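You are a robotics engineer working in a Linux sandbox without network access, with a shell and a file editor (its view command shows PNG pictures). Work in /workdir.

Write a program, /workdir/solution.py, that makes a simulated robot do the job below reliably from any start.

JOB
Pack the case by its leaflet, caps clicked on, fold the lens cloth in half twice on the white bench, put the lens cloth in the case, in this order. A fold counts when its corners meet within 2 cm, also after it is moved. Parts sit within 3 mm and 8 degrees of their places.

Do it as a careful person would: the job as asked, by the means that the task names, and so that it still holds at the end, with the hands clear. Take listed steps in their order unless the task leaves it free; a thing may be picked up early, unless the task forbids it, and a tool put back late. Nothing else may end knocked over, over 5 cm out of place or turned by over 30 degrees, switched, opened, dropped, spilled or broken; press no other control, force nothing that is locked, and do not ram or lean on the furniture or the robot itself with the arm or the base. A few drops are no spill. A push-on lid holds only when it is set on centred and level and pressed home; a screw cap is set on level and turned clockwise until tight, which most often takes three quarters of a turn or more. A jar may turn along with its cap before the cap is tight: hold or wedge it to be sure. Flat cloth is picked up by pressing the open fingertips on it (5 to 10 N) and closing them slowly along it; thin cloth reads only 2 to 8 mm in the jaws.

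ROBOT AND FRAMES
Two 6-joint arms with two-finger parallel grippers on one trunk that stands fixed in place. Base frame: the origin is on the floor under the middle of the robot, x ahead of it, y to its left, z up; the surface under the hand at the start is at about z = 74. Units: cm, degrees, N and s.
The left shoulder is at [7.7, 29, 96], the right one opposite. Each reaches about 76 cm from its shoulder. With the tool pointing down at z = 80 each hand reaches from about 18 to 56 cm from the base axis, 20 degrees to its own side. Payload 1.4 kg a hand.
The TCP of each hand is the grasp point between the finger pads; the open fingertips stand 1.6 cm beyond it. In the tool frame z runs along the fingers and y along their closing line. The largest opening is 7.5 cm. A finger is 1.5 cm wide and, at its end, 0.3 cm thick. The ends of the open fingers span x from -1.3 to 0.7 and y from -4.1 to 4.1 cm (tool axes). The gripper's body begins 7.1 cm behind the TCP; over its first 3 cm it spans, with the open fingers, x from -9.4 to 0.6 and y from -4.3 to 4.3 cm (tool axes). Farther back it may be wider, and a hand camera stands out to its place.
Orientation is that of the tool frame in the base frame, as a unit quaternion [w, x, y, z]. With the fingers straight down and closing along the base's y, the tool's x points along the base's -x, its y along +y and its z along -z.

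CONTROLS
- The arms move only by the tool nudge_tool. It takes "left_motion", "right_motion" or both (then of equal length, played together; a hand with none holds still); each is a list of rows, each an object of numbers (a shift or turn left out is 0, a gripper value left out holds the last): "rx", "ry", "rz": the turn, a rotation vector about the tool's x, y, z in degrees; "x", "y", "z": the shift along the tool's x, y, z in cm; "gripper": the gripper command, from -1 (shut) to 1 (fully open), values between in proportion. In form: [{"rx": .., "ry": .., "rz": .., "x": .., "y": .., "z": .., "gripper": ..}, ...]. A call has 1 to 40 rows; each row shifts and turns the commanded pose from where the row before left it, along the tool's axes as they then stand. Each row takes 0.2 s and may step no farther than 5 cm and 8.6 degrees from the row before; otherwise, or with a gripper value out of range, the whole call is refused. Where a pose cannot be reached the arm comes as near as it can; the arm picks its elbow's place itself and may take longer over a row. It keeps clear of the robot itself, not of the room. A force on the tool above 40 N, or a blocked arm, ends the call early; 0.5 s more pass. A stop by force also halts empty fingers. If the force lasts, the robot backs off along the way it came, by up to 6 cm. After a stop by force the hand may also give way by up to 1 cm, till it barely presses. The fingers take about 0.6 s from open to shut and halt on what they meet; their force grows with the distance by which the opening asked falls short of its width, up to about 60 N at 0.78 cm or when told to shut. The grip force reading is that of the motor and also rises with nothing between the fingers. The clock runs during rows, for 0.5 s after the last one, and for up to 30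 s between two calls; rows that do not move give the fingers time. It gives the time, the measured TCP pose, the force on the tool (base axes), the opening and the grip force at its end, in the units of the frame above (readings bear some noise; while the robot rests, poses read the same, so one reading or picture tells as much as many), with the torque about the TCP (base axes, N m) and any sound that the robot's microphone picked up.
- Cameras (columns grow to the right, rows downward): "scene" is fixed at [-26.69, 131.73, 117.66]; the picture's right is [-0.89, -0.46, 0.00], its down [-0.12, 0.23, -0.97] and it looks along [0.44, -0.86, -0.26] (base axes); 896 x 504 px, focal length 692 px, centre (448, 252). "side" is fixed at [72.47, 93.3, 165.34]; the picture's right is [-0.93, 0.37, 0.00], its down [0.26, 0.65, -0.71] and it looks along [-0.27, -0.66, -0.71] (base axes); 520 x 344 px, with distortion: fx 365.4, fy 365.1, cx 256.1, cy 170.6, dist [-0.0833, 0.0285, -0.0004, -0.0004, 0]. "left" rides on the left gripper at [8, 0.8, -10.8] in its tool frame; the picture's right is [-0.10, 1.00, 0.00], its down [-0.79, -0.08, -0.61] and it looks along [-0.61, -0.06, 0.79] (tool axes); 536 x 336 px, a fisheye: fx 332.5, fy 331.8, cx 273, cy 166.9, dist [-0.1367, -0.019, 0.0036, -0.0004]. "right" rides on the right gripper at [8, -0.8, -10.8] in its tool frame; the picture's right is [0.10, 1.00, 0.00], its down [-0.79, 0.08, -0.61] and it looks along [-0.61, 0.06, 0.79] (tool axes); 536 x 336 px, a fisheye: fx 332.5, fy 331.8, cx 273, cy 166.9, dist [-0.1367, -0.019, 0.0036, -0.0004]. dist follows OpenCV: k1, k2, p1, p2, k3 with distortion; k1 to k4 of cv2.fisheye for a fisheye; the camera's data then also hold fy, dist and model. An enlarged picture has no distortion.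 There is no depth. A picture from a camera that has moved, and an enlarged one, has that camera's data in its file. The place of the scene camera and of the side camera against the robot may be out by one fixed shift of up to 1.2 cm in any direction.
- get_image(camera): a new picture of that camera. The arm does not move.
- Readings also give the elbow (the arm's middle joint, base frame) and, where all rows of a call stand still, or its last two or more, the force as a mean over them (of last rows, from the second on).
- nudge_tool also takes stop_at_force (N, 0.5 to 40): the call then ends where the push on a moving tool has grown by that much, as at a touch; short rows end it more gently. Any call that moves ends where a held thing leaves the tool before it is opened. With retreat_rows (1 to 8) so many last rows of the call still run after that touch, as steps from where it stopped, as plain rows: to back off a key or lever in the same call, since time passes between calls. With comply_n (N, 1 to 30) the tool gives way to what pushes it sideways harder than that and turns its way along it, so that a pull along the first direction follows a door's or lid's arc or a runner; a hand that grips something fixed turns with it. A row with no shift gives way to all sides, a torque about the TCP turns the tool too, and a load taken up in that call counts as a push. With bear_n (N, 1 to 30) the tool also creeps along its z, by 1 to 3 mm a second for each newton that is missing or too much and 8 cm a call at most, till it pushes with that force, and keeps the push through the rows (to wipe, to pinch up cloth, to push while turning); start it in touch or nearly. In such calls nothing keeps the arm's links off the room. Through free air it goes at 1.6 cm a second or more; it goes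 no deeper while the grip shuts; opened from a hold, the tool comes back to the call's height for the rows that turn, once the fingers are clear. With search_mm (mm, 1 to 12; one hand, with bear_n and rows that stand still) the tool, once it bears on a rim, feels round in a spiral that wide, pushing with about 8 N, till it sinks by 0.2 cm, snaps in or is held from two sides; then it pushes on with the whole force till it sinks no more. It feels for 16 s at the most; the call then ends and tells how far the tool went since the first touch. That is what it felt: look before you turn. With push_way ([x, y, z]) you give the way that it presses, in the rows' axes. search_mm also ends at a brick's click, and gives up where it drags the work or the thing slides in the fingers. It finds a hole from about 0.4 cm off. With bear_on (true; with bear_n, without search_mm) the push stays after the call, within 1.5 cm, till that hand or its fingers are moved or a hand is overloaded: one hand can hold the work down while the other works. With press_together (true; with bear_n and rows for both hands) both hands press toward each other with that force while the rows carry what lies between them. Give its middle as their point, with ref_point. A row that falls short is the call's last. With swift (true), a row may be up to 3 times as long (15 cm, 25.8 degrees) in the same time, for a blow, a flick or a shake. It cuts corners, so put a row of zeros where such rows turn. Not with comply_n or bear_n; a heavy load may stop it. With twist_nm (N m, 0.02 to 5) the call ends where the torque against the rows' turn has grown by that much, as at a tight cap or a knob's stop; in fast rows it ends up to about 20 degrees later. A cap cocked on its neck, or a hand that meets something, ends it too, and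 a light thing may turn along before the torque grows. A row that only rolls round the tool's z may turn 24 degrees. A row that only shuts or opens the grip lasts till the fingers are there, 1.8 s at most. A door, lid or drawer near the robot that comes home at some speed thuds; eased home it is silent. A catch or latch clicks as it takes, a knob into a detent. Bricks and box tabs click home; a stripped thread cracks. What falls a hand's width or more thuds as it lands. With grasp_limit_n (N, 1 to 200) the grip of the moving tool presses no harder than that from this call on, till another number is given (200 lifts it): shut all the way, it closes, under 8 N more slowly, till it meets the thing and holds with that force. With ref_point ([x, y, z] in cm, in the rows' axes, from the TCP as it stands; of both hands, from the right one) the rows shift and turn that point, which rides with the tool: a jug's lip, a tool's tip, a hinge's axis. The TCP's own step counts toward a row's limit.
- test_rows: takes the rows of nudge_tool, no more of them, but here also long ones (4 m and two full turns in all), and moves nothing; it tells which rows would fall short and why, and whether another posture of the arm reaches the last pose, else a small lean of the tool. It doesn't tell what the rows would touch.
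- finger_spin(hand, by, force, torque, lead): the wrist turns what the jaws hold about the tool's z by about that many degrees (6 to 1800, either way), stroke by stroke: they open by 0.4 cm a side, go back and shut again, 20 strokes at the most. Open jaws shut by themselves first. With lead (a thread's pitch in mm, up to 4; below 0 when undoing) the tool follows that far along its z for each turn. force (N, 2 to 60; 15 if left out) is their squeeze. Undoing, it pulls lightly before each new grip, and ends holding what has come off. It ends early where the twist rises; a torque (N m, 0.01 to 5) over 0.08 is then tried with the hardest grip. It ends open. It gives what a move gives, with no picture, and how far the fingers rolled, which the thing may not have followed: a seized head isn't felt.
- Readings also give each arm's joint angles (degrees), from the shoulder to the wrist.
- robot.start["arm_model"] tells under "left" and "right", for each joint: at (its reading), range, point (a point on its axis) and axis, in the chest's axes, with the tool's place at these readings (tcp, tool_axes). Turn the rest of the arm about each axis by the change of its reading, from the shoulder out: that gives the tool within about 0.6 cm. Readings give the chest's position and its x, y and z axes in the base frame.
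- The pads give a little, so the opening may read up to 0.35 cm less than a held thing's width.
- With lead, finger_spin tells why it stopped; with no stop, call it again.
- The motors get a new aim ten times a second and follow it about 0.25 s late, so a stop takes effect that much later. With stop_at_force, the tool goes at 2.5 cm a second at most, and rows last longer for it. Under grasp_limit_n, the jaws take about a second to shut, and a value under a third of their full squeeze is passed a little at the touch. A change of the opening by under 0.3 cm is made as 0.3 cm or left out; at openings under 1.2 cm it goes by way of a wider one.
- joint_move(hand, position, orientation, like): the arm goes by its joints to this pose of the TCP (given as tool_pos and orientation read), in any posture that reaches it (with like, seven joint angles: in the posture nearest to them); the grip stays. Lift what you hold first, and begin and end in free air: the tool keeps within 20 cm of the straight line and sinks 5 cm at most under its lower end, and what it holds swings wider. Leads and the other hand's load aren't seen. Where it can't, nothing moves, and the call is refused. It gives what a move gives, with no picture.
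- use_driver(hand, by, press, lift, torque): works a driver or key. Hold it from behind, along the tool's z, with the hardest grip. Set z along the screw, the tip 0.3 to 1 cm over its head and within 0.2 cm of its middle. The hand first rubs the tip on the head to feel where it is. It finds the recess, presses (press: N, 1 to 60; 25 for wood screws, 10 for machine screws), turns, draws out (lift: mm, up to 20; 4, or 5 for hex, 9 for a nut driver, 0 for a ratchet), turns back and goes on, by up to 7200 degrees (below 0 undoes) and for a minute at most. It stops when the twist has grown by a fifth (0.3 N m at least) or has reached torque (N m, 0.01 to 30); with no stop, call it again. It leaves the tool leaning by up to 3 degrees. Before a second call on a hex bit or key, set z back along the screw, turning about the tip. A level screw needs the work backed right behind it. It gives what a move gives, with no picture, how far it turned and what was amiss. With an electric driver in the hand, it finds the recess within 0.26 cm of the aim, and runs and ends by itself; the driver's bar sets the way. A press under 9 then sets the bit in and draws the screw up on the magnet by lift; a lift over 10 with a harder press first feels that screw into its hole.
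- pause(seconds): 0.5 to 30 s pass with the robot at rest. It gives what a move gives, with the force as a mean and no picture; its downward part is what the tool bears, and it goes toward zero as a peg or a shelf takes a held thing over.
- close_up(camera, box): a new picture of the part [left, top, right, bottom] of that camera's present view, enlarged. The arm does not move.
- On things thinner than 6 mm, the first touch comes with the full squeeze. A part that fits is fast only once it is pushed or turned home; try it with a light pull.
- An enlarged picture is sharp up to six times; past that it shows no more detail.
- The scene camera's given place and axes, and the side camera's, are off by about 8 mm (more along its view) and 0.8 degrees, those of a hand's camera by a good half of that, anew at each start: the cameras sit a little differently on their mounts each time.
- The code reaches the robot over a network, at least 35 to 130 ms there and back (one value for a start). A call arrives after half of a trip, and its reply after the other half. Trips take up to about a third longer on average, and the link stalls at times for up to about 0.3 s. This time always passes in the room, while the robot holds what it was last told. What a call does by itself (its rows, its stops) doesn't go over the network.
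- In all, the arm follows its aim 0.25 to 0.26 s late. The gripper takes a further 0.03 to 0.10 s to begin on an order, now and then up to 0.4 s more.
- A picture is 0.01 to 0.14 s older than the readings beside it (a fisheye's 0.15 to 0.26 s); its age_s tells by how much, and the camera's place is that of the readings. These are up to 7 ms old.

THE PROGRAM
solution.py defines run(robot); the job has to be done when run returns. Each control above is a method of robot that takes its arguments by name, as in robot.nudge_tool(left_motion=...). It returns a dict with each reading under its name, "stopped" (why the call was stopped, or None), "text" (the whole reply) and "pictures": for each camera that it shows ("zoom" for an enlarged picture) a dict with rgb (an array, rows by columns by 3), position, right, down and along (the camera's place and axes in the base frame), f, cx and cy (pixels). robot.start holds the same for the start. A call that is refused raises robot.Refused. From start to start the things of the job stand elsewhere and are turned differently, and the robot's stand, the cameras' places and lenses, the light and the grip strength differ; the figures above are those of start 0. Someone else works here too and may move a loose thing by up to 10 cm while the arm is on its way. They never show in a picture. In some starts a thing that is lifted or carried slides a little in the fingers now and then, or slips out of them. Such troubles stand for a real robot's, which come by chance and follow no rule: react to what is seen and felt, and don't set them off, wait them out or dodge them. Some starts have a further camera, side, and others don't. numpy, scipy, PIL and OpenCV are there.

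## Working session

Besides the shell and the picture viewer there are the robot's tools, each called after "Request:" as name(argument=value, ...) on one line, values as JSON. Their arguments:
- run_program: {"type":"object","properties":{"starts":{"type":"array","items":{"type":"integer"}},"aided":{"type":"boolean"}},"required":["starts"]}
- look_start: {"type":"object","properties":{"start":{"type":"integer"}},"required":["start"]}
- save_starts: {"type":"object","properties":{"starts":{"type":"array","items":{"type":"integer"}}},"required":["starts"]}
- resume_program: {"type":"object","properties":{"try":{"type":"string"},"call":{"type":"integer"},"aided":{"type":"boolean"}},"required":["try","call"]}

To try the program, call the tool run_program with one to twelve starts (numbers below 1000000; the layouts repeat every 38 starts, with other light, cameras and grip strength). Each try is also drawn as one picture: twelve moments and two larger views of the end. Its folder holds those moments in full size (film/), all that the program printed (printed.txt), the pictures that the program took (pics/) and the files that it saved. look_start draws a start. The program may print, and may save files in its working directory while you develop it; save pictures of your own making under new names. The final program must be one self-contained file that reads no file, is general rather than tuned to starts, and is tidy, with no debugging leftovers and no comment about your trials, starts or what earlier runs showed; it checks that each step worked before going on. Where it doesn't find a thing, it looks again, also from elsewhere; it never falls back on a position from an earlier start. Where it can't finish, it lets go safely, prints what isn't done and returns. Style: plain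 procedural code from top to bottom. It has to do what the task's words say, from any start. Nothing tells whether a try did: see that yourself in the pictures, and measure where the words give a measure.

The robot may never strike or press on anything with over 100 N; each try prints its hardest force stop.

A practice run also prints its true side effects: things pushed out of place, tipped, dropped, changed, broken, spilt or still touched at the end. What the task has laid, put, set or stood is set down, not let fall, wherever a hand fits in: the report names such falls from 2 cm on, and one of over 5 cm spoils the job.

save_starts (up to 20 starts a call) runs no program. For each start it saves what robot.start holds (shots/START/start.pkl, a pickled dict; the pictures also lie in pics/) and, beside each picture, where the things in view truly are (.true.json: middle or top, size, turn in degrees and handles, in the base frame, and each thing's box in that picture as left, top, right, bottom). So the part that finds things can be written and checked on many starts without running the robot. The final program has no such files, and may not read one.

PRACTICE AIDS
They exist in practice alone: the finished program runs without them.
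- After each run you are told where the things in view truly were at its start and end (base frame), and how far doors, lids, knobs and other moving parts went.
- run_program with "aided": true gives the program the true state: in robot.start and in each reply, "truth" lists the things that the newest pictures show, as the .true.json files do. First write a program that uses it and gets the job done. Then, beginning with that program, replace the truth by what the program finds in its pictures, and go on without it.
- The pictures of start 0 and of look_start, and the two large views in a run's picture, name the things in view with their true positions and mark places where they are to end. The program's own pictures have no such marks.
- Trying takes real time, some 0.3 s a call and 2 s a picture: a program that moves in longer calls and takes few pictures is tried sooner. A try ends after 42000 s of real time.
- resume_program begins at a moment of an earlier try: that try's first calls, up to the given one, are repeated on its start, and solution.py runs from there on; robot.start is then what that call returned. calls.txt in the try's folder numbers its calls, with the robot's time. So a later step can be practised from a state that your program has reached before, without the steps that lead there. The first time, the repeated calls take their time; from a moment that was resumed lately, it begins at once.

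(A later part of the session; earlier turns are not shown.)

```bash
cd /workdir/dev; cat p8.py; cat p9.py
```

```text
# ---------------------------------------------------------------- handling the cloth

TIP = shift(.7, 0, 1.6)     # the corner of the fingertips that meets the bench
INSET = 1.2                 # how far from the cloth's side the fingertips pinch
LEANS = np.array([(turn, pitch, roll) for turn in range(-36, 37, 12) for pitch in range(-15, 46, 10)
                  for roll in range(-45, 61, 15)], float)
UPRIGHT = LEANS[(LEANS[:, 2] == 0) & (LEANS[:, 1] > 0)]
# First fold: how far past the middle each hand pinches, and its roll in laying down.
PAST, ROLL = {'left': .4, 'right': -.1}, {'left': 15, 'right': 45}
GIRTH = np.array([8, 8, 8, 8, 6, 5, 4.5, 4.5, 4.5, 4.5])    # radii of an arm, from the shoulder to the hand
OPT = dict(tilt=3.8, tilt2=2.8, force=3, bite=3.7, hook=3.3, side=1.0, endz=.8, inl=2.0, dip=2.7, nip=1.4, tuck=1.4, tbite=3.9)
STRICT = (10, 30, 12)       # leeway of the lean in laying down
NO_WAY = 50                 # the cost of what cannot be done
# Ways of the fingertips: distance to the side on which the cloth comes to lie, and height.
HOVER = np.array([(0, 0), (0, 7)])
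LAY = np.array([(20, 14.5), (19, 12.2), (14, 10.3), (9, 7), (5, 3.5), (0, 1.2)])
GAPE = 4.9                  # opening of the fingers before they scoop
PULL = 13.0                 # how far the strip is drawn in as its near end is lifted


def leaning(points, yaw, leans):
    """Tool poses with the fingertips at the points, for each lean (turn, pitch and roll) from the yaw."""
    turn, pitch, roll = np.reshape(leans, (-1, 3)).T
    R = Rotation.from_euler('ZXY', np.c_[yaw + turn, roll, 180 - pitch], degrees=True).as_matrix()
    poses = np.tile(np.eye(4), np.shape(points)[:-1] + (len(R), 1, 1))
    poses[..., :3, :3], poses[..., :3, 3] = R, np.asarray(points)[..., None, :] - R @ TIP[:3, 3]
    return poses


def way_points(places, line, way):
    """The points of a way that ends at each of the places, coming from the left of the line."""
    xy = np.reshape(places, (-1, 1, 2)) + way[:, :1] * direction(line + 90)
    return np.dstack([xy, np.broadcast_to(BENCH + way[:, 1], xy.shape[:2])])


def lean_costs(hand, points, yaw, leans, liked=(0, 15, 0), fence=(0, np.inf), leeway=(25, 50, 45)):
    """What each lean costs at each point; much if out of reach, in the way of things, or beyond the fence.

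    The fence keeps the hands apart. It is given by its bearing and its distance from the fingertips.
    """
    hull = hand_points(5)[::2] - TIP[:3, 3]
    cloud = hull[hull[:, 2] < -3] @ leaning(np.zeros(3), yaw, leans)[:, :3, :3].transpose(0, 2, 1)
    room = joint_room(hand, leaning(points, yaw, leans))
    free = (room > -8) & ((cloud[..., :2] @ direction(fence[0])).max(1) < fence[1])
    index = np.nonzero(free)
    cloud = points[index[:-1]][:, None] + cloud[index[-1]]
    free[index] = (on_map(W['floor'], cloud) < cloud[..., 2] - 1).all(1)
    return (3 * np.exp(-np.maximum(room, -8) / 3) + NO_WAY * (room < 0) + 9 * NO_WAY * ~free
            + (((leans - liked) / leeway) ** 2).sum(1))


def line_ends(middles, line, span):
    """Place, yaw and fence of each hand on a line: far apart both face along it, close together they face each other."""
    left, right = (middles + s * span / 2 * direction(line) for s in (1, -1))
    if span > 20:
        return {'right': (right, line, (line, 7.5)), 'left': (left, line, (line + 180, span - 9))}
    return {'right': (right, line, (line, 3.5)), 'left': (left, line + 180, (line + 180, 3.5))}


def skeleton(hand, poses):
    """Middles of balls, with the radii in GIRTH, that fill the arm at each of the poses."""
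    q = np.radians(joints_for(hand, poses))
    out = np.c_[direction(-SIDE[hand] * np.degrees(q[:, 0])), np.zeros(len(q))]
    angles = np.c_[q[:, 1], q[:, 1] + q[:, 2] - np.pi / 2, q[:, 1] + q[:, 2]][:, [0, 0, 0, 1, 2, 2, 2, 2], None]
    links = np.array([8.8, 8.8, 8.8, 6, 6.1, 6.1, 6.1, 6.1])[:, None] * (np.sin(angles) * out[:, None] + np.cos(angles) * [0, 0, 1])
    arm = [6, 30 * SIDE[hand], 96] + 2 * out[:, None] + np.cumsum(links, 1)
    return np.hstack([arm, placed_points(poses, np.array([(-4.4, 0, -16.6), (-4.4, 0, -11)]))])


def lean_pair(point, line, span, liked, leeway=(25, 50, 45)):
    """The cost and the poses of the best leans for both hands around a point, with the arms clear of each other."""
    costs, poses, balls = [], [], []
    for hand, (place, yaw, fence) in line_ends(point[:2], line, span).items():
        cost = lean_costs(hand, np.r_[place, point[2]][None], yaw, LEANS, liked[hand], fence, leeway)[0]
        good = cost.argsort()[:60]
        costs.append(cost[good])
        poses.append(leaning(np.r_[place, point[2]], yaw, LEANS[good]))
        balls.append(skeleton(hand, poses[-1]))
    gaps = (norm(balls[0][:, None, :, None] - balls[1][:, None]) - GIRTH[:, None] - GIRTH).min((2, 3))
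    cost = costs[0][:, None] + costs[1] + np.exp(np.minimum(4 - gaps, 6))
    i, j = np.unravel_index(cost.argmin(), cost.shape)
    note(('gap', gaps[i, j]))
    return cost[i, j], {'right': poses[0][i], 'left': poses[1][j]}


def both_cost(middles, line, span, way):
    """For each middle the cost of having both hands upright on the line, at the heights of the way."""
    return sum(lean_costs(hand, way_points(places, line, way), yaw, UPRIGHT, fence=fence).mean(1).min(-1)
               for hand, (places, yaw, fence) in line_ends(middles, line, span).items())


def lay_cost(end, line, span):
    """The cost of drawing the hanging cloth down till the fingertips are around the end."""
    liked = {hand: (0, 20, ROLL[hand]) for hand in SIDE}
    first, middle, last = way_points(end, line, LAY[[0, 3, -1]])[0]
    return np.mean([lean_pair(first, line, span, liked)[0], lean_pair(middle, line, span, liked)[0],
                    lean_pair(last, line, span, liked, STRICT)[0]])


def flip_costs(middles, line, width, length):
    """For each middle of a strip, the cost of laying its near end on its far end."""
    ahead, span = direction(line - 90), width - 3.1
    starts = middles - (length / 2 - 3) * ahead
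    room = (middles - PULL * ahead)[:, 0] - abs(ahead[1]) * width / 2 - W['front']
    return (both_cost(starts - ahead, line, span, HOVER) + both_cost(starts - 4 * ahead, line, span, np.array([(0, 13)]))
            + both_cost(starts + (length - 1 - PULL) * ahead, line, span, HOVER) + room / 15 + NO_WAY * (room < 2))


def free_places(line, width, length, step=2.0):
    """Middles at which such a rectangle lies on the bench, clear of all things."""
    middles = grid_points(np.arange(W['front'] + 6, 62, step), np.arange(-40, 40, step))[:, :2]
    ground = spots((middles[:, None], line, width, length), *grid_points(*[np.linspace(-1, 1, 15)] * 2).T[:2])
    return middles[((on_map(W['floor'], ground) == BENCH) & (ground[..., 0] > W['front'])).all(1)]


def cheapest(options, what):
    """The rest of the option whose first entry, its cost, is the lowest."""
    best = min(options, key=lambda option: option[0], default=[np.inf])
    note(('cost', what, round(best[0], 1)))
    if best[0] > NO_WAY / 3:
        raise Trouble('there is no way to ' + what)
    return best[1:]


def fingertips(hand):
    return (tool_now(hand) @ TIP)[:3, 3]


def set_all_fingers(hands, widths):
    return send({hand: [joints_for(hand, W['command'][hand])] * len(widths) for hand in hands}, widths)


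def bear_down(hand, force):
    for _ in range(3):
        height = fingertips(hand)[2]
        press(hand, TIP, force)
        if height - fingertips(hand)[2] < .6:
            break


def land(hand, down, width, force):
    """Presses the open fingertips on the cloth at the pose."""
    glide(hand, shift(z=.8) @ down, 1.5, width)
    settle(hand, shift(z=.8) @ down, within=(.15, .15, .4, .7, .7, 3))
    glide(hand, shift(z=-.2) @ down, .4)
    bear_down(hand, force)


def pinch(hands, width, force):
    """Closes the fingers along the cloth on which they press; gives the hands that have not got it."""
    W['squeeze'].update(dict.fromkeys(hands, 200))
    if not set_all_fingers(hands, np.r_[np.arange(width, 1.25, -.35), 0, 0]):
        for hand in hands:
            press(hand, TIP, force)
        set_all_fingers(hands, [0, 0])
    for hand in hands:
        press(hand, TIP, 0)
    return [hand for hand in hands if opening(hand) < .08]


def scoop(ends, inward, tilts=None):
    """Gathers all layers at an edge of the cloth: one finger sweeps in over the bench while the other stays over the cloth.

    ends holds each hand's pose with the fingers shut. Gives the hands that have not got the cloth.
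    """
    def posed(hand, back, tilt, z):
        tip = (ends[hand] @ TIP)[:3, 3]
        return pose(rot(tilt * np.r_[inward[1], -inward[0], 0]), np.r_[tip[:2] - back * inward, z]) @ shift(*-tip) @ ends[hand]

    steep, flat = tilts or (OPT['tilt'], OPT['tilt2'])
    W['squeeze'].update(dict.fromkeys(ends, 200))
    for hand in ends:
        land(hand, posed(hand, GAPE / 2 + 1, steep + .5, BENCH), GAPE, OPT['force'])
    note(('scoop', 'land', ends, inward))
    widths = (GAPE, GAPE, GAPE, 3.5, 2.4, 1.3, 0)
    for before, width in zip(widths, widths[1:]):
        angles = {}
        for hand in ends:       # each joint keeps its present lead, which stands for the push and the friction
            T = posed(hand, max(width, .5) / 2, steep if width > 3 else flat, fingertips(hand)[2])
            step = motor_angles(hand, T) - read_joints(hand)
            angles[hand] = joints_for(hand, W['command'][hand]) + np.outer([.4, .75, 1], step)
        send(angles, np.linspace(before, width, 4)[1:] * (width > 0))
        note(('scoop', 'close', ends, inward))
    set_all_fingers(ends, [0])
    for hand in ends:
        press(hand, TIP, 0)
    return [hand for hand in ends if opening(hand) < .1]


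def lift(hands, height):
    follow(paths_to({hand: tool_now(hand) for hand in hands}, {hand: shift(z=height) @ tool_now(hand) for hand in hands}, 1))


def unpinch(hands, width):
    """Opens the fingers and lifts them off."""
    widths = np.minimum(np.arange(1.3, width + 1, .6), width)
    follow({hand: [tool_now(hand)] * len(widths) for hand in hands}, widths)
    lift(hands, 6)


def slide(piece, goal, goal_line):
    """Draws the flat cloth over the bench under both fingertips, till its middle lies at the goal."""
    middle, line, width, length = piece
    steps = np.linspace(0, 1, 3 + int(max(norm(goal - middle), abs(goal_line - line) / 3) / 1.5))
    frames = np.array([pose(rot([0, 0, line - 90 + k * (goal_line - line)]), [*(middle + k * (goal - middle)), BENCH])
                       for k in steps])
    options = []
    for x, y, _ in grid_points(np.array([-1, 0, 1]) * (length / 2 - 5), np.array([-1, 0, 1]) * (width / 2 - 5.5)):
        way = apply(frames[-1], [x, y, 0]) - apply(frames[0], [x, y, 0])
        lead = unit(way) @ (apply(frames[0], [x, y, 0]) - frames[0][:3, 3])
        for hand in SIDE:
            for yaw in range(-180, 180, 30):
                for pitch in (5, 20, 35):
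                    poses = frames @ tool([x, y, 0], yaw, pitch) @ inv(TIP)
                    room, cloud = joint_room(hand, poses).min(), placed_points(poses, hand_points(6)[::2])
                    if room > 2 and (on_map(W['floor'], cloud) < cloud[..., 2] + 1).all():
                        options.append((-norm(way) - lead + pitch / 10 + 20 / room, hand, poses))
    hand, poses = cheapest(options, 'slide the cloth into reach')
    use(hand)
    travel(hand, shift(z=2) @ poses[0], 6)
    settle(hand, shift(z=.6) @ poses[0], within=(.5, .5, .4, .6, .6, 5))
    follow({hand: [poses[0]] * 8 + list(poses)}, bear_n=3)
    lag = (poses[-1] @ TIP)[:2, 3] - fingertips(hand)[:2]       # the soft wrist stays behind by about as much each time
    follow({hand: path_to(tool_now(hand), shift(*lag) @ poses[-1], least=8)}, bear_n=3)
    glide(hand, shift(z=4) @ tool_now(hand), 1.5)


def bring_near(piece):
    """Slides the flat cloth to where both hands reach the ends of its midline; tells whether that was needed."""
    middle, line, width, length = piece
    now, options = both_cost(middle, line, width - 2 * INSET, HOVER)[0], []
    for goal_line in range(70, 111, 10):
        middles = free_places(goal_line, width - 1, length - 1, 1.5)
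        cost = both_cost(middles, goal_line, width - 2 * INSET, HOVER) + norm(middles - middle) / 40
        options += [(c + abs(goal_line - line) / 100, m, goal_line) for c, m in zip(cost, middles)]
    goal, goal_line = cheapest(options + [(now - .8, middle, line)], 'reach the cloth with both hands')
    if goal is not middle:
        slide(piece, goal, goal_line)
    return goal is not middle


# ---------------------------------------------------------------- folding

def pose_to_see(hand, down, places):
    """The pose nearest to a hover over down at which the hand's camera shows most of the ground around the places."""
    view, wrist = W['open view'][hand], shift(-4.4, 0, -24)
    around = np.vstack([grid_points([x - 1.6, x + 1.6], [y - 1.6, y + 1.6]) for x, y in places])
    options = []
    for tilt, height, _ in grid_points(np.arange(0, 36, 5), np.arange(7, 20)):
        T = shift(z=height) @ down @ wrist @ twist([0, 0, 0, 0, tilt, 0]) @ inv(wrist)
        cloud = apply(T, hand_points(4))
        if (T @ TIP)[2, 3] > BENCH + 5.5 and (cloud[:, 2] > on_map(W['floor'], cloud) + 1.5).all():
            hidden = ~usable(view, project(view, apply(view['tool'] @ inv(T), around)))
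            options.append((hidden.sum() + tilt / 25 + height / 15 + np.maximum(1 - joint_room(hand, T), 0), T))
    return cheapest(options, 'look at the cloth')[0]


def upright_lean(hand, place, yaw, fence):
    return UPRIGHT[lean_costs(hand, way_points(place, 0, HOVER), yaw, UPRIGHT, fence=fence)[0].sum(0).argmin()]


def view_from_above(hand, down, places):
    """Takes a picture of the places and then hovers over the pose."""
    travel(hand, pose_to_see(hand, down, places), 4)
    view = look(hand)
    glide(hand, shift(z=4) @ down)
    return view


def aim_between(hand, down, piece):
    """Moves the pose for a pinch at the hand's side of the flat cloth till it is midway between the two corners."""
    line, place, out = piece[1], (down @ TIP)[:2, 3], direction(piece[1]) * SIDE[hand]
    corners, ahead = spots(piece, [1, -1], SIDE[hand]), direction(line - 90)
    view = view_from_above(hand, down, corners)
    seen = [see_corner(view, corner, bearing(corner - piece[0])) for corner in corners]
    edge = see_edge(view, place + INSET * out - 2.5 * ahead, 5 * ahead, -out)
    moved = [ahead @ (found - corner) for found, corner in zip(seen, corners) if found is not None]
    note(('aim', hand, *seen, edge))
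    if edge is None and not moved:
        raise Trouble('the cloth is not where it was')
    return shift(*((np.mean(moved) if moved else 0) + PAST[hand]) * ahead - (edge or 0) * out) @ down


def move_line(point, line, span, liked, leeway=(25, 50, 45), width=None):
    """Brings the fingertips of both hands together onto a line around a point; with a width they open on the way."""
< truncated 44 characters >tips('right')
    start, start_line, ways = (left + right) / 2, bearing(left - right), {hand: [tool_now(hand)] for hand in SIDE}
    for k in np.linspace(0, 1, 2 + int(max(norm(point - start) / 6, abs(line - start_line) / 15)))[1:]:
        cost, poses = lean_pair(start + k * (point - start), start_line + k * (line - start_line), span, liked, leeway)
        note(('pair', cost))
        for hand, way in paths_to({hand: way[-1] for hand, way in ways.items()}, poses, .4 if width else 1.5, 4).items():
            ways[hand] += way
    widths = width and np.minimum(opening('left') + .7 * np.arange(2, len(ways['left']) + 1), width)
    if not follow({hand: way[1:] for hand, way in ways.items()}, widths) or min(map(opening, SIDE)) < .06:
        raise Trouble('the cloth slipped from the fingers')


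def plan_strip(piece):
    """Where the fingertips end the first fold, and on what line, so that both hands reach the strip for the second."""
    middle, line, width, length = piece
    options = []
    for goal_line in range(-20, 31, 10):
        middles = free_places(goal_line, width + 3, length / 2 + 3)
        again = flip_costs(middles, goal_line + 90, length / 2, width) + norm(middles - middle) / 100
        for i in again.argsort()[:12]:
            end = middles[i] - (length / 4 - 2.3) * direction(goal_line + 90)
            options.append((again[i] + lay_cost(end, goal_line, width - 2 * INSET) + abs(goal_line) / 100, end, goal_line))
    return cheapest(options, 'lay down the folded cloth')


def fold_first(piece):
    """Lifts the cloth by both ends of its midline, so that the halves hang together, and draws it down as a strip."""
    middle, line, width, length = piece
    goal, goal_line = plan_strip(piece)
    leans, downs = {}, {}
    park('left')
    for hand, (place, yaw, fence) in line_ends(middle, line, width - 2 * INSET).items():
        leans[hand] = upright_lean(hand, place, yaw, fence)
        downs[hand] = aim_between(hand, leaning(np.r_[place, BENCH], yaw, leans[hand])[0], piece)
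    note(('fold', goal, goal_line, *leans.values()))
    empty = list(downs)
    for width in (4.2, 4.6, 5.2):
        for hand in empty:
            land(hand, downs[hand], width, 8)
        empty = pinch(empty, width, 8)
        if not empty:
            break
        note(('aim', 'again', empty))
        lift(empty, 3)
    else:
        raise Trouble('the hands did not get the cloth')
    note('pinched')
    left, right = fingertips('left'), fingertips('right')
    span, rolled = norm(left - right) - .3, {hand: (0, leans[hand][1], ROLL[hand]) for hand in SIDE}
    lift(SIDE, 3.5)
    move_line((left + right) / 2 + [0, 0, 15.5], bearing(left - right), span, leans)
    for k, point in enumerate(way_points(goal, goal_line, LAY)[0]):
        move_line(point, goal_line, span, *((leans,) if k < 1 else (rolled,) if k < 4 else (rolled, STRICT)))
    unpinch(SIDE, 3.5)
    note('rel')
    park('right')
    W['active'] = 'left'
    return goal + (length / 4 - 2.3) * direction(goal_line + 90), goal_line + 90, length / 2, width


def scoop_end(piece):
    """Scoops up both layers of the strip's near end. Gives the leans, and the left hand's place from its corner."""
    _, line, width, _ = piece
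    axes, inl = direction(line + np.array([-90, 0])), OPT['inl']
    middle, span = spots(piece, -1, 0) + [OPT['bite'], (1.1 - inl) / 2] @ axes, width - 1.1 - inl
    leans, ends, corners = {}, {}, {}
    park('left')
    for hand, (place, yaw, fence) in line_ends(middle, line, span).items():
        leans[hand], corner = upright_lean(hand, place - 2.5 * axes[0], yaw, fence), spots(piece, -1, SIDE[hand])
        end = leaning(np.r_[place, BENCH], yaw, leans[hand])[0]
        view = view_from_above(hand, shift(*-2.5 * axes[0]) @ end, [corner])
        seen = see_corner(view, corner, line + 90 - 45 * SIDE[hand])
        note(('aim', hand, corner, seen))
        corners[hand] = corner if seen is None else seen
        ends[hand] = shift(*corners[hand] - corner) @ end
    note(('fold', *leans.values()))
    empty = scoop(ends, axes[0])
    for tilts in (2.5, 1), (1, 0):
        note('shut2')
        if empty:
            lift(empty, 3)
            empty = scoop({hand: ends[hand] for hand in empty}, axes[0], tilts)
    if empty:
        raise Trouble('the hands do not get both layers of the cloth')
    return leans, axes @ (fingertips('left')[:2] - corners['left'])


def tuck(corner, line):
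    """Pinches the four layers at the packet's open corner from the side, so that their tips come to lie together."""
    axes = direction(line + np.array([-90, 0]))
    place = corner - [OPT['tuck'], OPT['tbite']] @ axes
    costs = lean_costs('left', way_points(place, 0, HOVER), line - 90, UPRIGHT, (0, 8, 0), leeway=(5, 50, 45))
    end = leaning(np.r_[place, BENCH], line - 90, UPRIGHT[costs[0].sum(0).argmin()])[0]
    seen = see_corner(view_from_above('left', shift(*[-2.5, 3] @ axes) @ end, [corner]), corner, line - 45, 3, .5)
    note(('aim', 'tuck', corner, seen, heading(end)))
    scoop({'left': end if seen is None else shift(*seen - corner) @ end}, -axes[1])
    note('tucked2')
    unpinch(['left'], 4)
    note('end2')


def fold_second(piece):
    """Lays the strip's near end on its far end and strokes it flat."""
    middle, line, width, length = piece
    axes = direction(line + np.array([-90, 0]))
    cheapest([flip_costs(middle[None], line, width, length)], 'fold the strip')
    leans, (bite, inset) = scoop_end(piece)
    start, across = (fingertips('left') + fingertips('right'))[:2] / 2, (fingertips('left') - fingertips('right'))[:2]
    span, turn = norm(across) - .2, 0
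    for along, z in (.9, 3), (-6, 13), (-3, 10.5):
        move_line(np.r_[start + along * axes[0], BENCH + z], bearing(across), span, leans)
    note('way2')
    far = spots(piece, 1, 1) + [-PULL, 1.3] @ axes
    for along, aside, z in (-5, 1.5, 5), (-2.5, 1.5, 2.7), (0, .5, 1.8), (0, 0, OPT['endz']):
        end = far + [along - OPT['hook'] - bite + 3.45, aside + inset - OPT['side']] @ axes - span / 2 * direction(line + turn)
        move_line(np.r_[end, BENCH + z], line + turn, span, leans, STRICT)
        seen = see_corner(look('left'), far, line - 45) if aside else None
        note(('aim', 'far', far, seen, round(bite, 1), round(inset, 1)))
        far = far if seen is None else seen
        other = see_corner(look('right'), far - width * axes[1], line - 135, height=1.2) if aside and not along else None
        turn = turn if other is None else np.clip(bearing(far - other) - line, -6, 6)
    note('laid2')
    for along, z in (4.4, .6), (4.4, -.4), (4.4, 2.5), (0, 2.5), (OPT['dip'] - 1.85, .9), (OPT['dip'] - 1.85, -.2):
        move_line(np.r_[end + along * axes[0], BENCH + z], line + turn, span, leans, STRICT, 3.4)
        if along == 4.4 and z != .6: note('stroked2')
    bear_down('left', 6)
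    note('borne2')
    widths = np.linspace(3.4, 3.4 - OPT['nip'], 5)
    set_fingers('left', widths[1:])
    note('nipped2')
    set_fingers('left', widths[-2::-1] if OPT['reopen'] else widths[-1:])
    press('left', TIP, 0)
    note('opened2')
    move_line(np.r_[end + (OPT['dip'] - 1.85) * axes[0], BENCH + 7], line + turn, span, leans)
    note('rel2')
    park('right')
    W['active'] = 'left'
    tuck(far, line)
    return far - [length / 4, width / 2] @ axes, line, width, length / 2


# ---------------------------------------------------------------- bringing the folded cloth into the case

NIP = 2.5       # how far from the closed corner the fingertips pinch
TRAIL = 10.0    # how far behind the fingertips lies the point about which the dragged cloth turns
LANE = -21.0    # the x, in the case's frame, along which it passes the case


def drag_way(place, course, reach):
    """Points of the fingertips and courses that draw the cloth along the front of the case and slantwise into the bay.

    The cloth's middle is reach behind the fingertips.
    """
    case = W['scene']['case']
    slant = direction(45)
    pivot = apply(inv(case), np.r_[place - TRAIL * direction(course), BENCH])[:2]
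    stations = [(LANE, min(pivot[1] - 8, CASE_HALF[1] + 12)), BAY_MIDDLE + LANE * slant / slant[0],
                BAY_MIDDLE - (TRAIL - reach) * slant]
    stations = stations[2 if pivot[1] - pivot[0] < BAY_MIDDLE[1] + 4 else 1 if pivot[1] < CASE_HALF[1] + 14 else 0:]
    pivots, courses = [pivot], [course - bearing(case[:, 0])]
    for station in stations:
        turn = (bearing(station - pivots[-1]) - courses[-1] + 180) % 360 - 180
        swing, run = 1 + int(abs(turn) / 9), 1 + int(norm(station - pivots[-1]) / 2)
        pivots += [pivots[-1]] * swing + list(np.linspace(pivots[-1], station, run + 1)[1:])
        courses += list(courses[-1] + turn * np.minimum(np.arange(1, swing + run + 1) / swing, 1))
    xy = np.array(pivots) + TRAIL * direction(np.array(courses))
    outside = (abs(xy) - CASE_HALF).max(1)
    heights = np.interp(outside, [4, 8], [CASE_RIM + 1.5, 1.6])
    return apply(case, np.c_[xy, heights]), np.array(courses) + bearing(case[:, 0])


def plan_drag(points, courses):
    """The hand, its pose for the pinch and its poses along as much of the way as is best done with one hold."""
    holds = []
    for hand in SIDE:
        for flip in (0, 180):
            along = np.array([lean_costs(hand, p[None], c + flip, LEANS, (0, 20, 0))[0] for p, c in zip(points, courses)])
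            take = np.array([lean_costs(hand, way_points(p[:2], 0, HOVER), c + flip, UPRIGHT, (0, 20, 0))[0].mean(0)
                             for p, c in zip(points, courses)]) + (UPRIGHT[:, 0] / 12) ** 2 + 9 * (points[:, 2:] > BENCH + 2)
            holds.append((hand, flip, along, take))
    rest = np.zeros(len(points))
    for i in range(len(points) - 2, -1, -1):
        options = [(2 + take[i].min() + np.maximum.accumulate(along[i:].min(1))[1:] + rest[i + 1:], hand, flip, along, take)
                   for hand, flip, along, take in holds]
        cost, hand, flip, along, take = min(options, key=lambda option: option[0].min())
        rest[i] = cost.min()
    cheapest([(rest[0] - 4,)], 'bring the cloth to the case')
    poses = [leaning(p, c + flip, LEANS[k])[0] for p, c, k in zip(points[:cost.argmin() + 2], courses, along.argmin(1))]
    return hand, leaning(np.r_[points[0, :2], BENCH], courses[0] + flip, UPRIGHT[take[0].argmin()])[0], poses


def stow(piece, course):
    """Draws the folded cloth by its closed corner, which points along the course, into the bay."""
    for _ in range(4):
        middle, line, width, length = piece
        reach = np.hypot(width, length) / 2 - NIP
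        place = middle + reach * direction(course)
        points, courses = drag_way(place, course, reach)
        hand, down, poses = plan_drag(points, courses)
        note(('drag', hand, place, course, heading(down), len(poses), len(points)))
        use(hand)
        travel(hand, shift(z=7) @ down, 6)
        corner = place + NIP * direction(course)
        seen = see_corner(look(hand), corner, course, 4, .7)
        down = down if seen is None else shift(*seen - corner) @ down
        land(hand, down, 6, 5)
        if pinch([hand], 6, 5):
            raise Trouble('the hand did not get the cloth')
        note('nipped')
        way = sum((path_to(A, B, 1.5, 5) for A, B in zip([tool_now(hand)] + poses[1:], poses[1:])), [])
        for i in range(0, len(way), 12):
            if not follow({hand: way[i:i + 12]}) or opening(hand) < .08:
                raise Trouble('the cloth slipped from the fingers')
            note('dragged')
        glide(hand, shift(z=BENCH + 1.2 - fingertips(hand)[2]) @ tool_now(hand), .6)
        course = courses[len(poses) - 1]
        piece = fingertips(hand)[:2] - reach * direction(course), course + 45, width, length
        unpinch([hand], 4.5)
        note('left')
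        piece = rectangle(see_cloth(hand, piece)[0], course + 45)
        course = piece[1] - 45
        note(('aim', 'bay', apply(inv(W['scene']['case']), [*piece[0], BENCH])[:2] - BAY_MIDDLE, piece[1:]))
        if len(poses) == len(points):
            return
    raise Trouble('the cloth does not get into the bay')




# ---------------------------------------------------------------- the job

def let_cloth_go():
    """Lowers what the hands hold of the cloth, lets go and gets the right hand out of the way."""
    holding = [hand for hand in SIDE if opening(hand) < 1.2]
    if holding:
        follow(paths_to({hand: tool_now(hand) for hand in holding},
                        {hand: shift(z=on_map(W['floor'], fingertips(hand)) + 1.5 - fingertips(hand)[2]) @ tool_now(hand)
                         for hand in holding}, 1))
        unpinch(holding, 4)
    back_off()
    park('right')
    W['active'] = 'left'


def fold_cloth():
    """Folds the cloth twice, looking at its outline before and after each step. Gives the packet's rectangle."""
    piece = rectangle(W['cloth']) if len(W['cloth']) else (apply(W['scene']['case'], [-8, 35, 0])[:2], 90, 40, 40)
    piece, slides = rectangle(see_cloth('left', piece)[0]), 0
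    side = (piece[2] + piece[3]) / 2
    for _ in range(10):
        try:
            if min(piece[2:]) > .75 * side:
                slides += 1
                if slides > 4 or not bring_near(piece):
                    note(('stage', 'FLAT', piece))
                    piece = fold_first(piece)
            elif piece[3] > .75 * side:
                note(('stage', 'STRIP', piece))
                piece = fold_second(piece)
            elif piece[2] < .75 * side:
                note(('stage', 'PACKET', piece))
                return piece
        except Trouble:
            note(('trouble',))
            let_cloth_go()
        piece = rectangle(see_cloth('left', piece)[0], piece[1])
    raise Trouble('the cloth does not get folded')


def run(robot):
    W.update({'robot': robot, 'reply': robot.start, 'heard': '', 'active': None, 'command': {}, 'open view': {},
              'scene': {}, 'lost': {}, 'missed': [], 'clicked': set(), 'whites': {hand: [] for hand in SIDE}})
    for key, value in (('offset', np.zeros(6)), ('drift', np.zeros(3)), ('mount', np.eye(4)), ('sag', np.zeros(6)),
                       ('squeeze', 200)):
        W[key] = dict.fromkeys(SIDE, value)
    to_do = ['packing the case', 'folding the cloth', 'putting the cloth in the case']
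    try:
        views = survey()
        W['front'], W['cloth'] = find_front(views), cloth_outline(views)[0]
        pack_case()
        to_do.pop(0)
        note(('stage', 'PACKED', None))
        W['floor'] = floor_map(1.5)
        packet = fold_cloth()
        to_do.pop(0)
        stow(packet, packet[1] + 135)
        to_do.pop(0)
        park(W['active'])
    except Trouble as trouble:
        note(('trouble',))
        print('Not done: %s, as %s.' % (', '.join(to_do) or 'parking the hand', trouble))
        with contextlib.suppress(Trouble):
            let_cloth_go() if 'floor' in W else back_off()
```

```bash
cd /workdir/dev; cat mock.py; cat z1.py; cat z2.py; cat mk.sh; cat sq; cat zs
```

```text
"""kinematic stand-in for the robot, to catch crashes offline: python3 mock.py layout [file]"""
import sys,os,pickle,time,numpy as np,cv2
os.chdir('/workdir');sys.path.insert(0,'dev')
from lay import truth
M={};exec(open('dev/p1.py').read()+open('dev/p2.py').read(),M);globals().update({k:v for k,v in M.items() if k[0]!='_'})
NAMES={'polish tin':'tin','eye loupe':'loupe','lens brush':'brush','dust blower':'blower','swab tube':'swab tube','lens cleaner':'cleaner','cleaner cap':'cleaner cap','swab cap':'swab cap','polish cap':'tin cap','blue case':'case'}
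M['hand_hulls']=lambda w:[ConvexHull([[x,k*(w/2+y),z] for z,xs,ys in ((1.55,(.65,-.8),(0,.3)),(-7.1,(.7,-9.4),(0,2.2))) for x in xs for y in ys]).equations for k in (1,-1)]
class Robot:
    class Refused(Exception): pass
    def __init__(s,lay):
        s.T=truth(lay);s.scene={NAMES[n]:shift(t['centre'][0],t['centre'][1],74) for n,t in s.T.items() if n in NAMES}
        s.cmd={h:tool([30.6,12.9*SIDE[h],95.9]) for h in SIDE};s.q={h:joints_for(h,s.cmd[h]) for h in SIDE};s.w={h:7.5 for h in SIDE};s.t=0;s.held={};s.n=0
        s.start=s.reply();s.start['truth']=list(s.T.values())
    def reply(s,text=''):
        r={'stopped':None,'text':text,'time_s':s.t}
        for h in SIDE:
            T=forward(h,s.q[h]);r.update({h+'_tool_pos':T[:3,3],h+'_orientation':np.roll(Rotation.from_matrix(T[:3,:3]).as_quat(),1),h+'_width':s.w[h],h+'_joint angles':np.insert(s.q[h],2,0),h+'_wrist_force':np.zeros(3),h+'_gripper_force':0,h+'_moment':np.zeros(3)})
        r['truth']=[{'name':k,'centre':apply(s.scene[n],[0,0,1.2 if n=='case' else SHAPE[n][:,0].max()/2]),'tilt':0} for k,n in NAMES.items()]
        return r
    def floor(s,n,P):
        c=apply(inv(s.scene['case']),P[:3,3])
        if n+' cap' not in SHAPE and n not in POCKET:
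            b={'tin cap':'tin','swab cap':'swab tube','cleaner cap':'cleaner'}[n]
            if norm(s.scene[b][:2,3]-P[:2,3])<1: return s.scene[b][2,3]+{'tin':2.4,'swab tube':5.9,'cleaner':6.0}[b]
        if (abs(c[:2])<CASE_HALF).all(): return 74+(CASE_FLOOR if n in POCKET and norm(c[:2]-POCKET[n][:2])<.3 else FOAM_TOP)
        return 74
    def step(s,h,g=None):
        q=joints_for(h,s.cmd[h])
        if not np.isfinite(q).all(): print('MOCK unreachable',h,s.cmd[h][:3,3]);return
        d=np.array([.15,.9,.3,.45,.45,.4]);q=q-[0,-.15,0,0,0,0];s.q[h]=np.clip(np.clip(s.q[h],q-d,q+d),*LIMITS.T);T=forward(h,s.q[h])
        if h in s.held:
            n,G=s.held[h];P=T@G;f=s.floor(n,P)
            if P[2,3]<f:
                T=shift(0,0,f-P[2,3])@T;s.q[h]=joints_for(h,T)
            s.scene[n]=T@G
        z=apply(T,[.7,0,1.6])[2]
        if z<74.1: T=shift(0,0,74.1-z)@T;s.q[h]=joints_for(h,T)
        if g is not None:
            w=(g+1)*3.75;s.w[h]=max(w,.2*(z<74.5))
            for n in SHAPE:
                p=apply(inv(s.scene[n]),apply(T,[0,0,.8]));R=SHAPE[n][:,1].max()
                if norm(p[:2])<1.2 and -.3<p[2]<SHAPE[n][:,0].max()+.3 and (h not in s.held or s.held[h][0]==n):
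                    if w<2*R:
                        s.w[h]=2*R-.1
                        if h not in s.held: G=inv(T)@s.scene[n];G[1,3]=0;s.held[h]=(n,G)
                    elif h in s.held: del s.held[h];P=s.scene[n];s.scene[n]=shift(P[0,3],P[1,3],s.floor(n,P))
    def nudge_tool(s,left_motion=None,right_motion=None,**k):
        s.n+=1
        for h,rows in (('left',left_motion),('right',right_motion)):
            assert rows is None or 0<len(rows)<=40
            for r in rows or []:
                v=np.array([r.get(a,0) for a in ('x','y','z','rx','ry','rz')]);assert norm(v[:3])<=5 and norm(v[3:])<=8.6,v
                s.cmd[h]=s.cmd[h]@twist(v);s.step(h,r.get('gripper'));s.t+=.2
        s.t+=.6;return s.reply('heard: snap' if any('cap' in n and s.scene[n][2,3]<s.floor(n,s.scene[n])+.02 and s.scene[n][2,3]>76 for n,_ in s.held.values()) else '')
    def pause(s,seconds): s.t+=seconds;return s.reply()
    def joint_move(s,hand,position,orientation):
        s.cmd[hand]=pose(Rotation.from_quat(np.roll(orientation,-1)).as_matrix(),position);s.step(hand);s.t+=1;return s.reply()
    def cam(s,h):
        z=unit(np.array([-.61,-.06*SIDE[h],.79]));x=unit(np.cross([-.79,-.08*SIDE[h],-.61],z));T=forward(h,s.q[h])
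        return {'tool':T,'camera':T@pose(np.array([x,np.cross(z,x),z]).T,[8,.8*SIDE[h],-10.8]),'opening':s.w[h],'other hand':(forward(OTHER[h],s.q[OTHER[h]]),s.w[OTHER[h]]),'f':np.array([332.5,332.5]),'centre':np.array([273,167.]),'dist':np.array([-.1367,-.019,.0036,-.0004]),'image':np.zeros((336,536,3))}
    def draw(s,v):
        h,w=v['image'].shape[:2];U=np.mgrid[:h,:w][::-1].reshape(2,-1).T.astype(float);i,c=expect(v,U,s.scene)
        d=rays(v,U);o=v['camera'][:3,3];P=o+d*((74-o[2])/d[:,2:]);C=np.array(s.T['lens cloth']['corners'])[:,:2]
        ins=np.array([np.cross(C[j]-C[j-1],P[:,:2]-C[j-1]) for j in range(4)]);c[(i==-1)&((ins>0).all(0)|(ins<0).all(0))]=COLOUR['cloth']
        c[(i==-1)&(P[:,0]<s.scene['case'][0,3]-31)]=(.3,.6,.8);c[i==-2]=.22
        T=v['camera'];p={'rgb':cv2.GaussianBlur((c.reshape(h,w,3)*170+np.random.randn(h,w,3)*3).clip(0,255),(0,0),.7).astype(np.uint8),'position':T[:3,3],'right':T[:3,0],'down':T[:3,1],'along':T[:3,2],'f':v['f'][0],'cx':v['centre'][0],'cy':v['centre'][1]}
        if v['dist'] is not None: p.update(model='fisheye',dist=v['dist'],fy=v['f'][1])
        return p
    def get_image(s,camera): return {'pictures':{camera:s.draw(s.cam(camera))} if camera in SIDE else {camera:s.draw(s.cam('left'))},'truth':[s.T['lens cloth']]}
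    def close_up(s,camera,box):
        if camera not in SIDE: return {'pictures':{'zoom':s.draw(s.cam('left'))}}
        v=s.cam(camera);assert 0<=box[0]<box[2]<=536 and 0<=box[1]<box[3]<=336,box
        z=rays(v,np.array([(box[0]+box[2])/2,(box[1]+box[3])/2]));x=unit(np.cross(v['camera'][:3,1],z));v['camera'][:3,:3]=np.array([x,np.cross(z,x),z]).T
        v.update(dist=None,f=np.full(2,332.*300/(box[2]-box[0])),centre=np.full(2,150.),image=np.zeros((300,300,3)));return {'pictures':{'zoom':s.draw(v)}}
if __name__=='__main__':
    import warnings;warnings.simplefilter('ignore',DeprecationWarning)
    src=open('solution.py').read();os.makedirs('/tmp/mock',exist_ok=True)
    for lay in sys.argv[1:]:
        os.chdir('/workdir');R=Robot(int(lay));os.chdir('/tmp/mock');G={};exec(compile(src,'/workdir/solution.py','exec'),G);t0=time.time();G['run'](R)
        print('MOCK',lay,'done',R.n,'calls',round(R.t),'s sim',round(time.time()-t0),'s real')



FR={};H=['left'];MOCK=os.getcwd().startswith('/tmp/mock');CC=[None]
_call3=call
def call(tool_name,**a):
    r=_call3(tool_name,**a)
    for t in r.get('truth',[]):
        if t['name']=='lens cloth' and 'own_corners' in t: CC[0]=(len(CALLS),np.array(t['own_corners']));CALLS[-1]['corners']=CC[0][1]
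    return r
def tc(): return CC[0][1] if CC[0] and CC[0][0]==len(CALLS) else true_cloth() if 'truth' in W['robot'].start and not MOCK else None
def st(tag,pic=False):
    r=tc()
    if r is None: return
    u=FR.get('u',np.array([1.,0]))
    if FR.get('follow'): u=direction(bearing(fingertips(W['active'])[:2]-r[:,:2].mean(0))+135)
    M=np.c_[u,[-u[1],u[0]]];o=r[2,:2] if FR.get('follow') or 'o' not in FR else FR['o'];c=(r[:,:2]-o)@M;d=norm(r[:,None]-r[None])
    tp=[np.r_[(fingertips(h)[:2]-o)@M,fingertips(h)[2]-74].round(1) for h in (['left'] if not FR.get('follow') else [W['active']])]
    log(f'{tag:7s} u',c[:,0].round(1),'v',c[:,1].round(1),'z',(r[:,2]-74).round(1),'max',d.max().round(1),'w',opening('left'),opening('right'),*tp,len(CALLS))
    if pic: scenepic(tag,r.mean(0)+[-4,-6,2],half=(85,50))
    return r
def gaps(r): return '%.1f/%.1f'%(norm(r[:,None]-r[None]).max(),norm((r[:,None]-r[None])[...,:2]).max())
_note1=note
def note(tag):
    if type(tag)==tuple:
        if tag[0]=='stage':
            log('STAGE',tag[1],'call',len(CALLS),W['reply']['time_s'],round(time.time()-T0),tag[2]);dump()
            if tag[1]=='PACKED' and 'truth' in W['robot'].start and not MOCK: verdict()
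            c=tc()
            if tag[1]=='STRIP' and c is not None: c=c[:,:2];FR.update(u=unit(c[0]+c[3]-c[1]-c[2]),o=c[2]);st('strip')
            if tag[1]=='PACKET': FR['follow']=1
        elif tag[0]=='scoop':
            _,t,ends,way=tag;way=np.r_[way,0];r=tc();c=np.zeros((4,3)) if r is None else np.c_[(r[:,:2]-FR['o'])@np.c_[FR['u'],[-FR['u'][1],FR['u'][0]]],r[:,2]-74]
            log('  ',t,*['| %.1f %.1f %.1f'%((fingertips(h)-(ends[h]@TIP)[:3,3])@way+opening(h)/2,np.degrees(tool_now(h)[2,1]*np.sign(tool_now(h)[:3,1]@way)),opening(h)) for h in SIDE if h in ends],c[:,int(abs(way[1])>.7)].round(1),c[1:3,2].round(1))
        elif tag[0] in('fold','drag','aim','cost') or tag[0]=='pair' and tag[1]>6: log(*tag)
        else: _note1(tag)
    elif tag.endswith('2') or tag in('nipped','left','dragged'):
        r=st(tag,tag in FR.get('pics',('rel2','end2')))
        if tag in('rel2','end2','left') and r is not None: print(tag,gaps(r),end=' ')
    elif tag=='rel':
        c=tc()
        if c is None: return
        U=unit((c[1]+c[2]-c[0]-c[3])[:2]);u,v=c[:,:2]@U,c[:,:2]@direction(bearing(U)-90)
        print('fold 1 gap %.1f %.1f shear %.1f %.1f'%(v[0]-v[3],v[1]-v[2],u[0]-u[3],u[1]-u[2]),end=' ')
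T0=time.time()
if MOCK:
    def pack_case(_p=pack_case):
        if os.environ.get('PACK'): return _p()
        for n in ORDER: W['scene'][n]=goal_of(n)
    def see_cloth(hand,piece):
        if min(piece[2:])>18: piece=(*piece[:2],28.2,28.2)
        return spots((*piece[:2],piece[2]+.5,piece[3]+.5),np.array([-1,-1,1,1]),np.array([-1,1,1,-1])),[]

_run=run
def run(robot):
    try: _run(robot)
    except Exception: log(traceback.format_exc());print('CRASH',traceback.format_exc()[-200:])
    log('END',len(CALLS),W['reply']['time_s'],round(time.time()-T0))
    if 'truth' in robot.start and not MOCK: verdict();st('end')
    dump()
#!/bin/bash
cd /workdir/dev; cat "$@" > /workdir/solution.py; python3 -m py_compile /workdir/solution.py
#!/bin/bash
sed -E 's/ +/ /g; s/\[ /[/g; s/ \]/]/g; s/([ \[-])0\./\1./g' | cut -c1-${1:-150}
#!/bin/bash
# newest run: log and sheet of z pictures
d=$(ls -dt /workdir/runs/*/ | head -1); cat $d/log.txt | /workdir/dev/sq ${1:-125}; cd /workdir/dev; python3 -c "
from vw import *
import glob
f=sorted(glob.glob('$d/z*.png'))
if f: sheet([cv2.imread(i) for i in f],${2:-250})"
```

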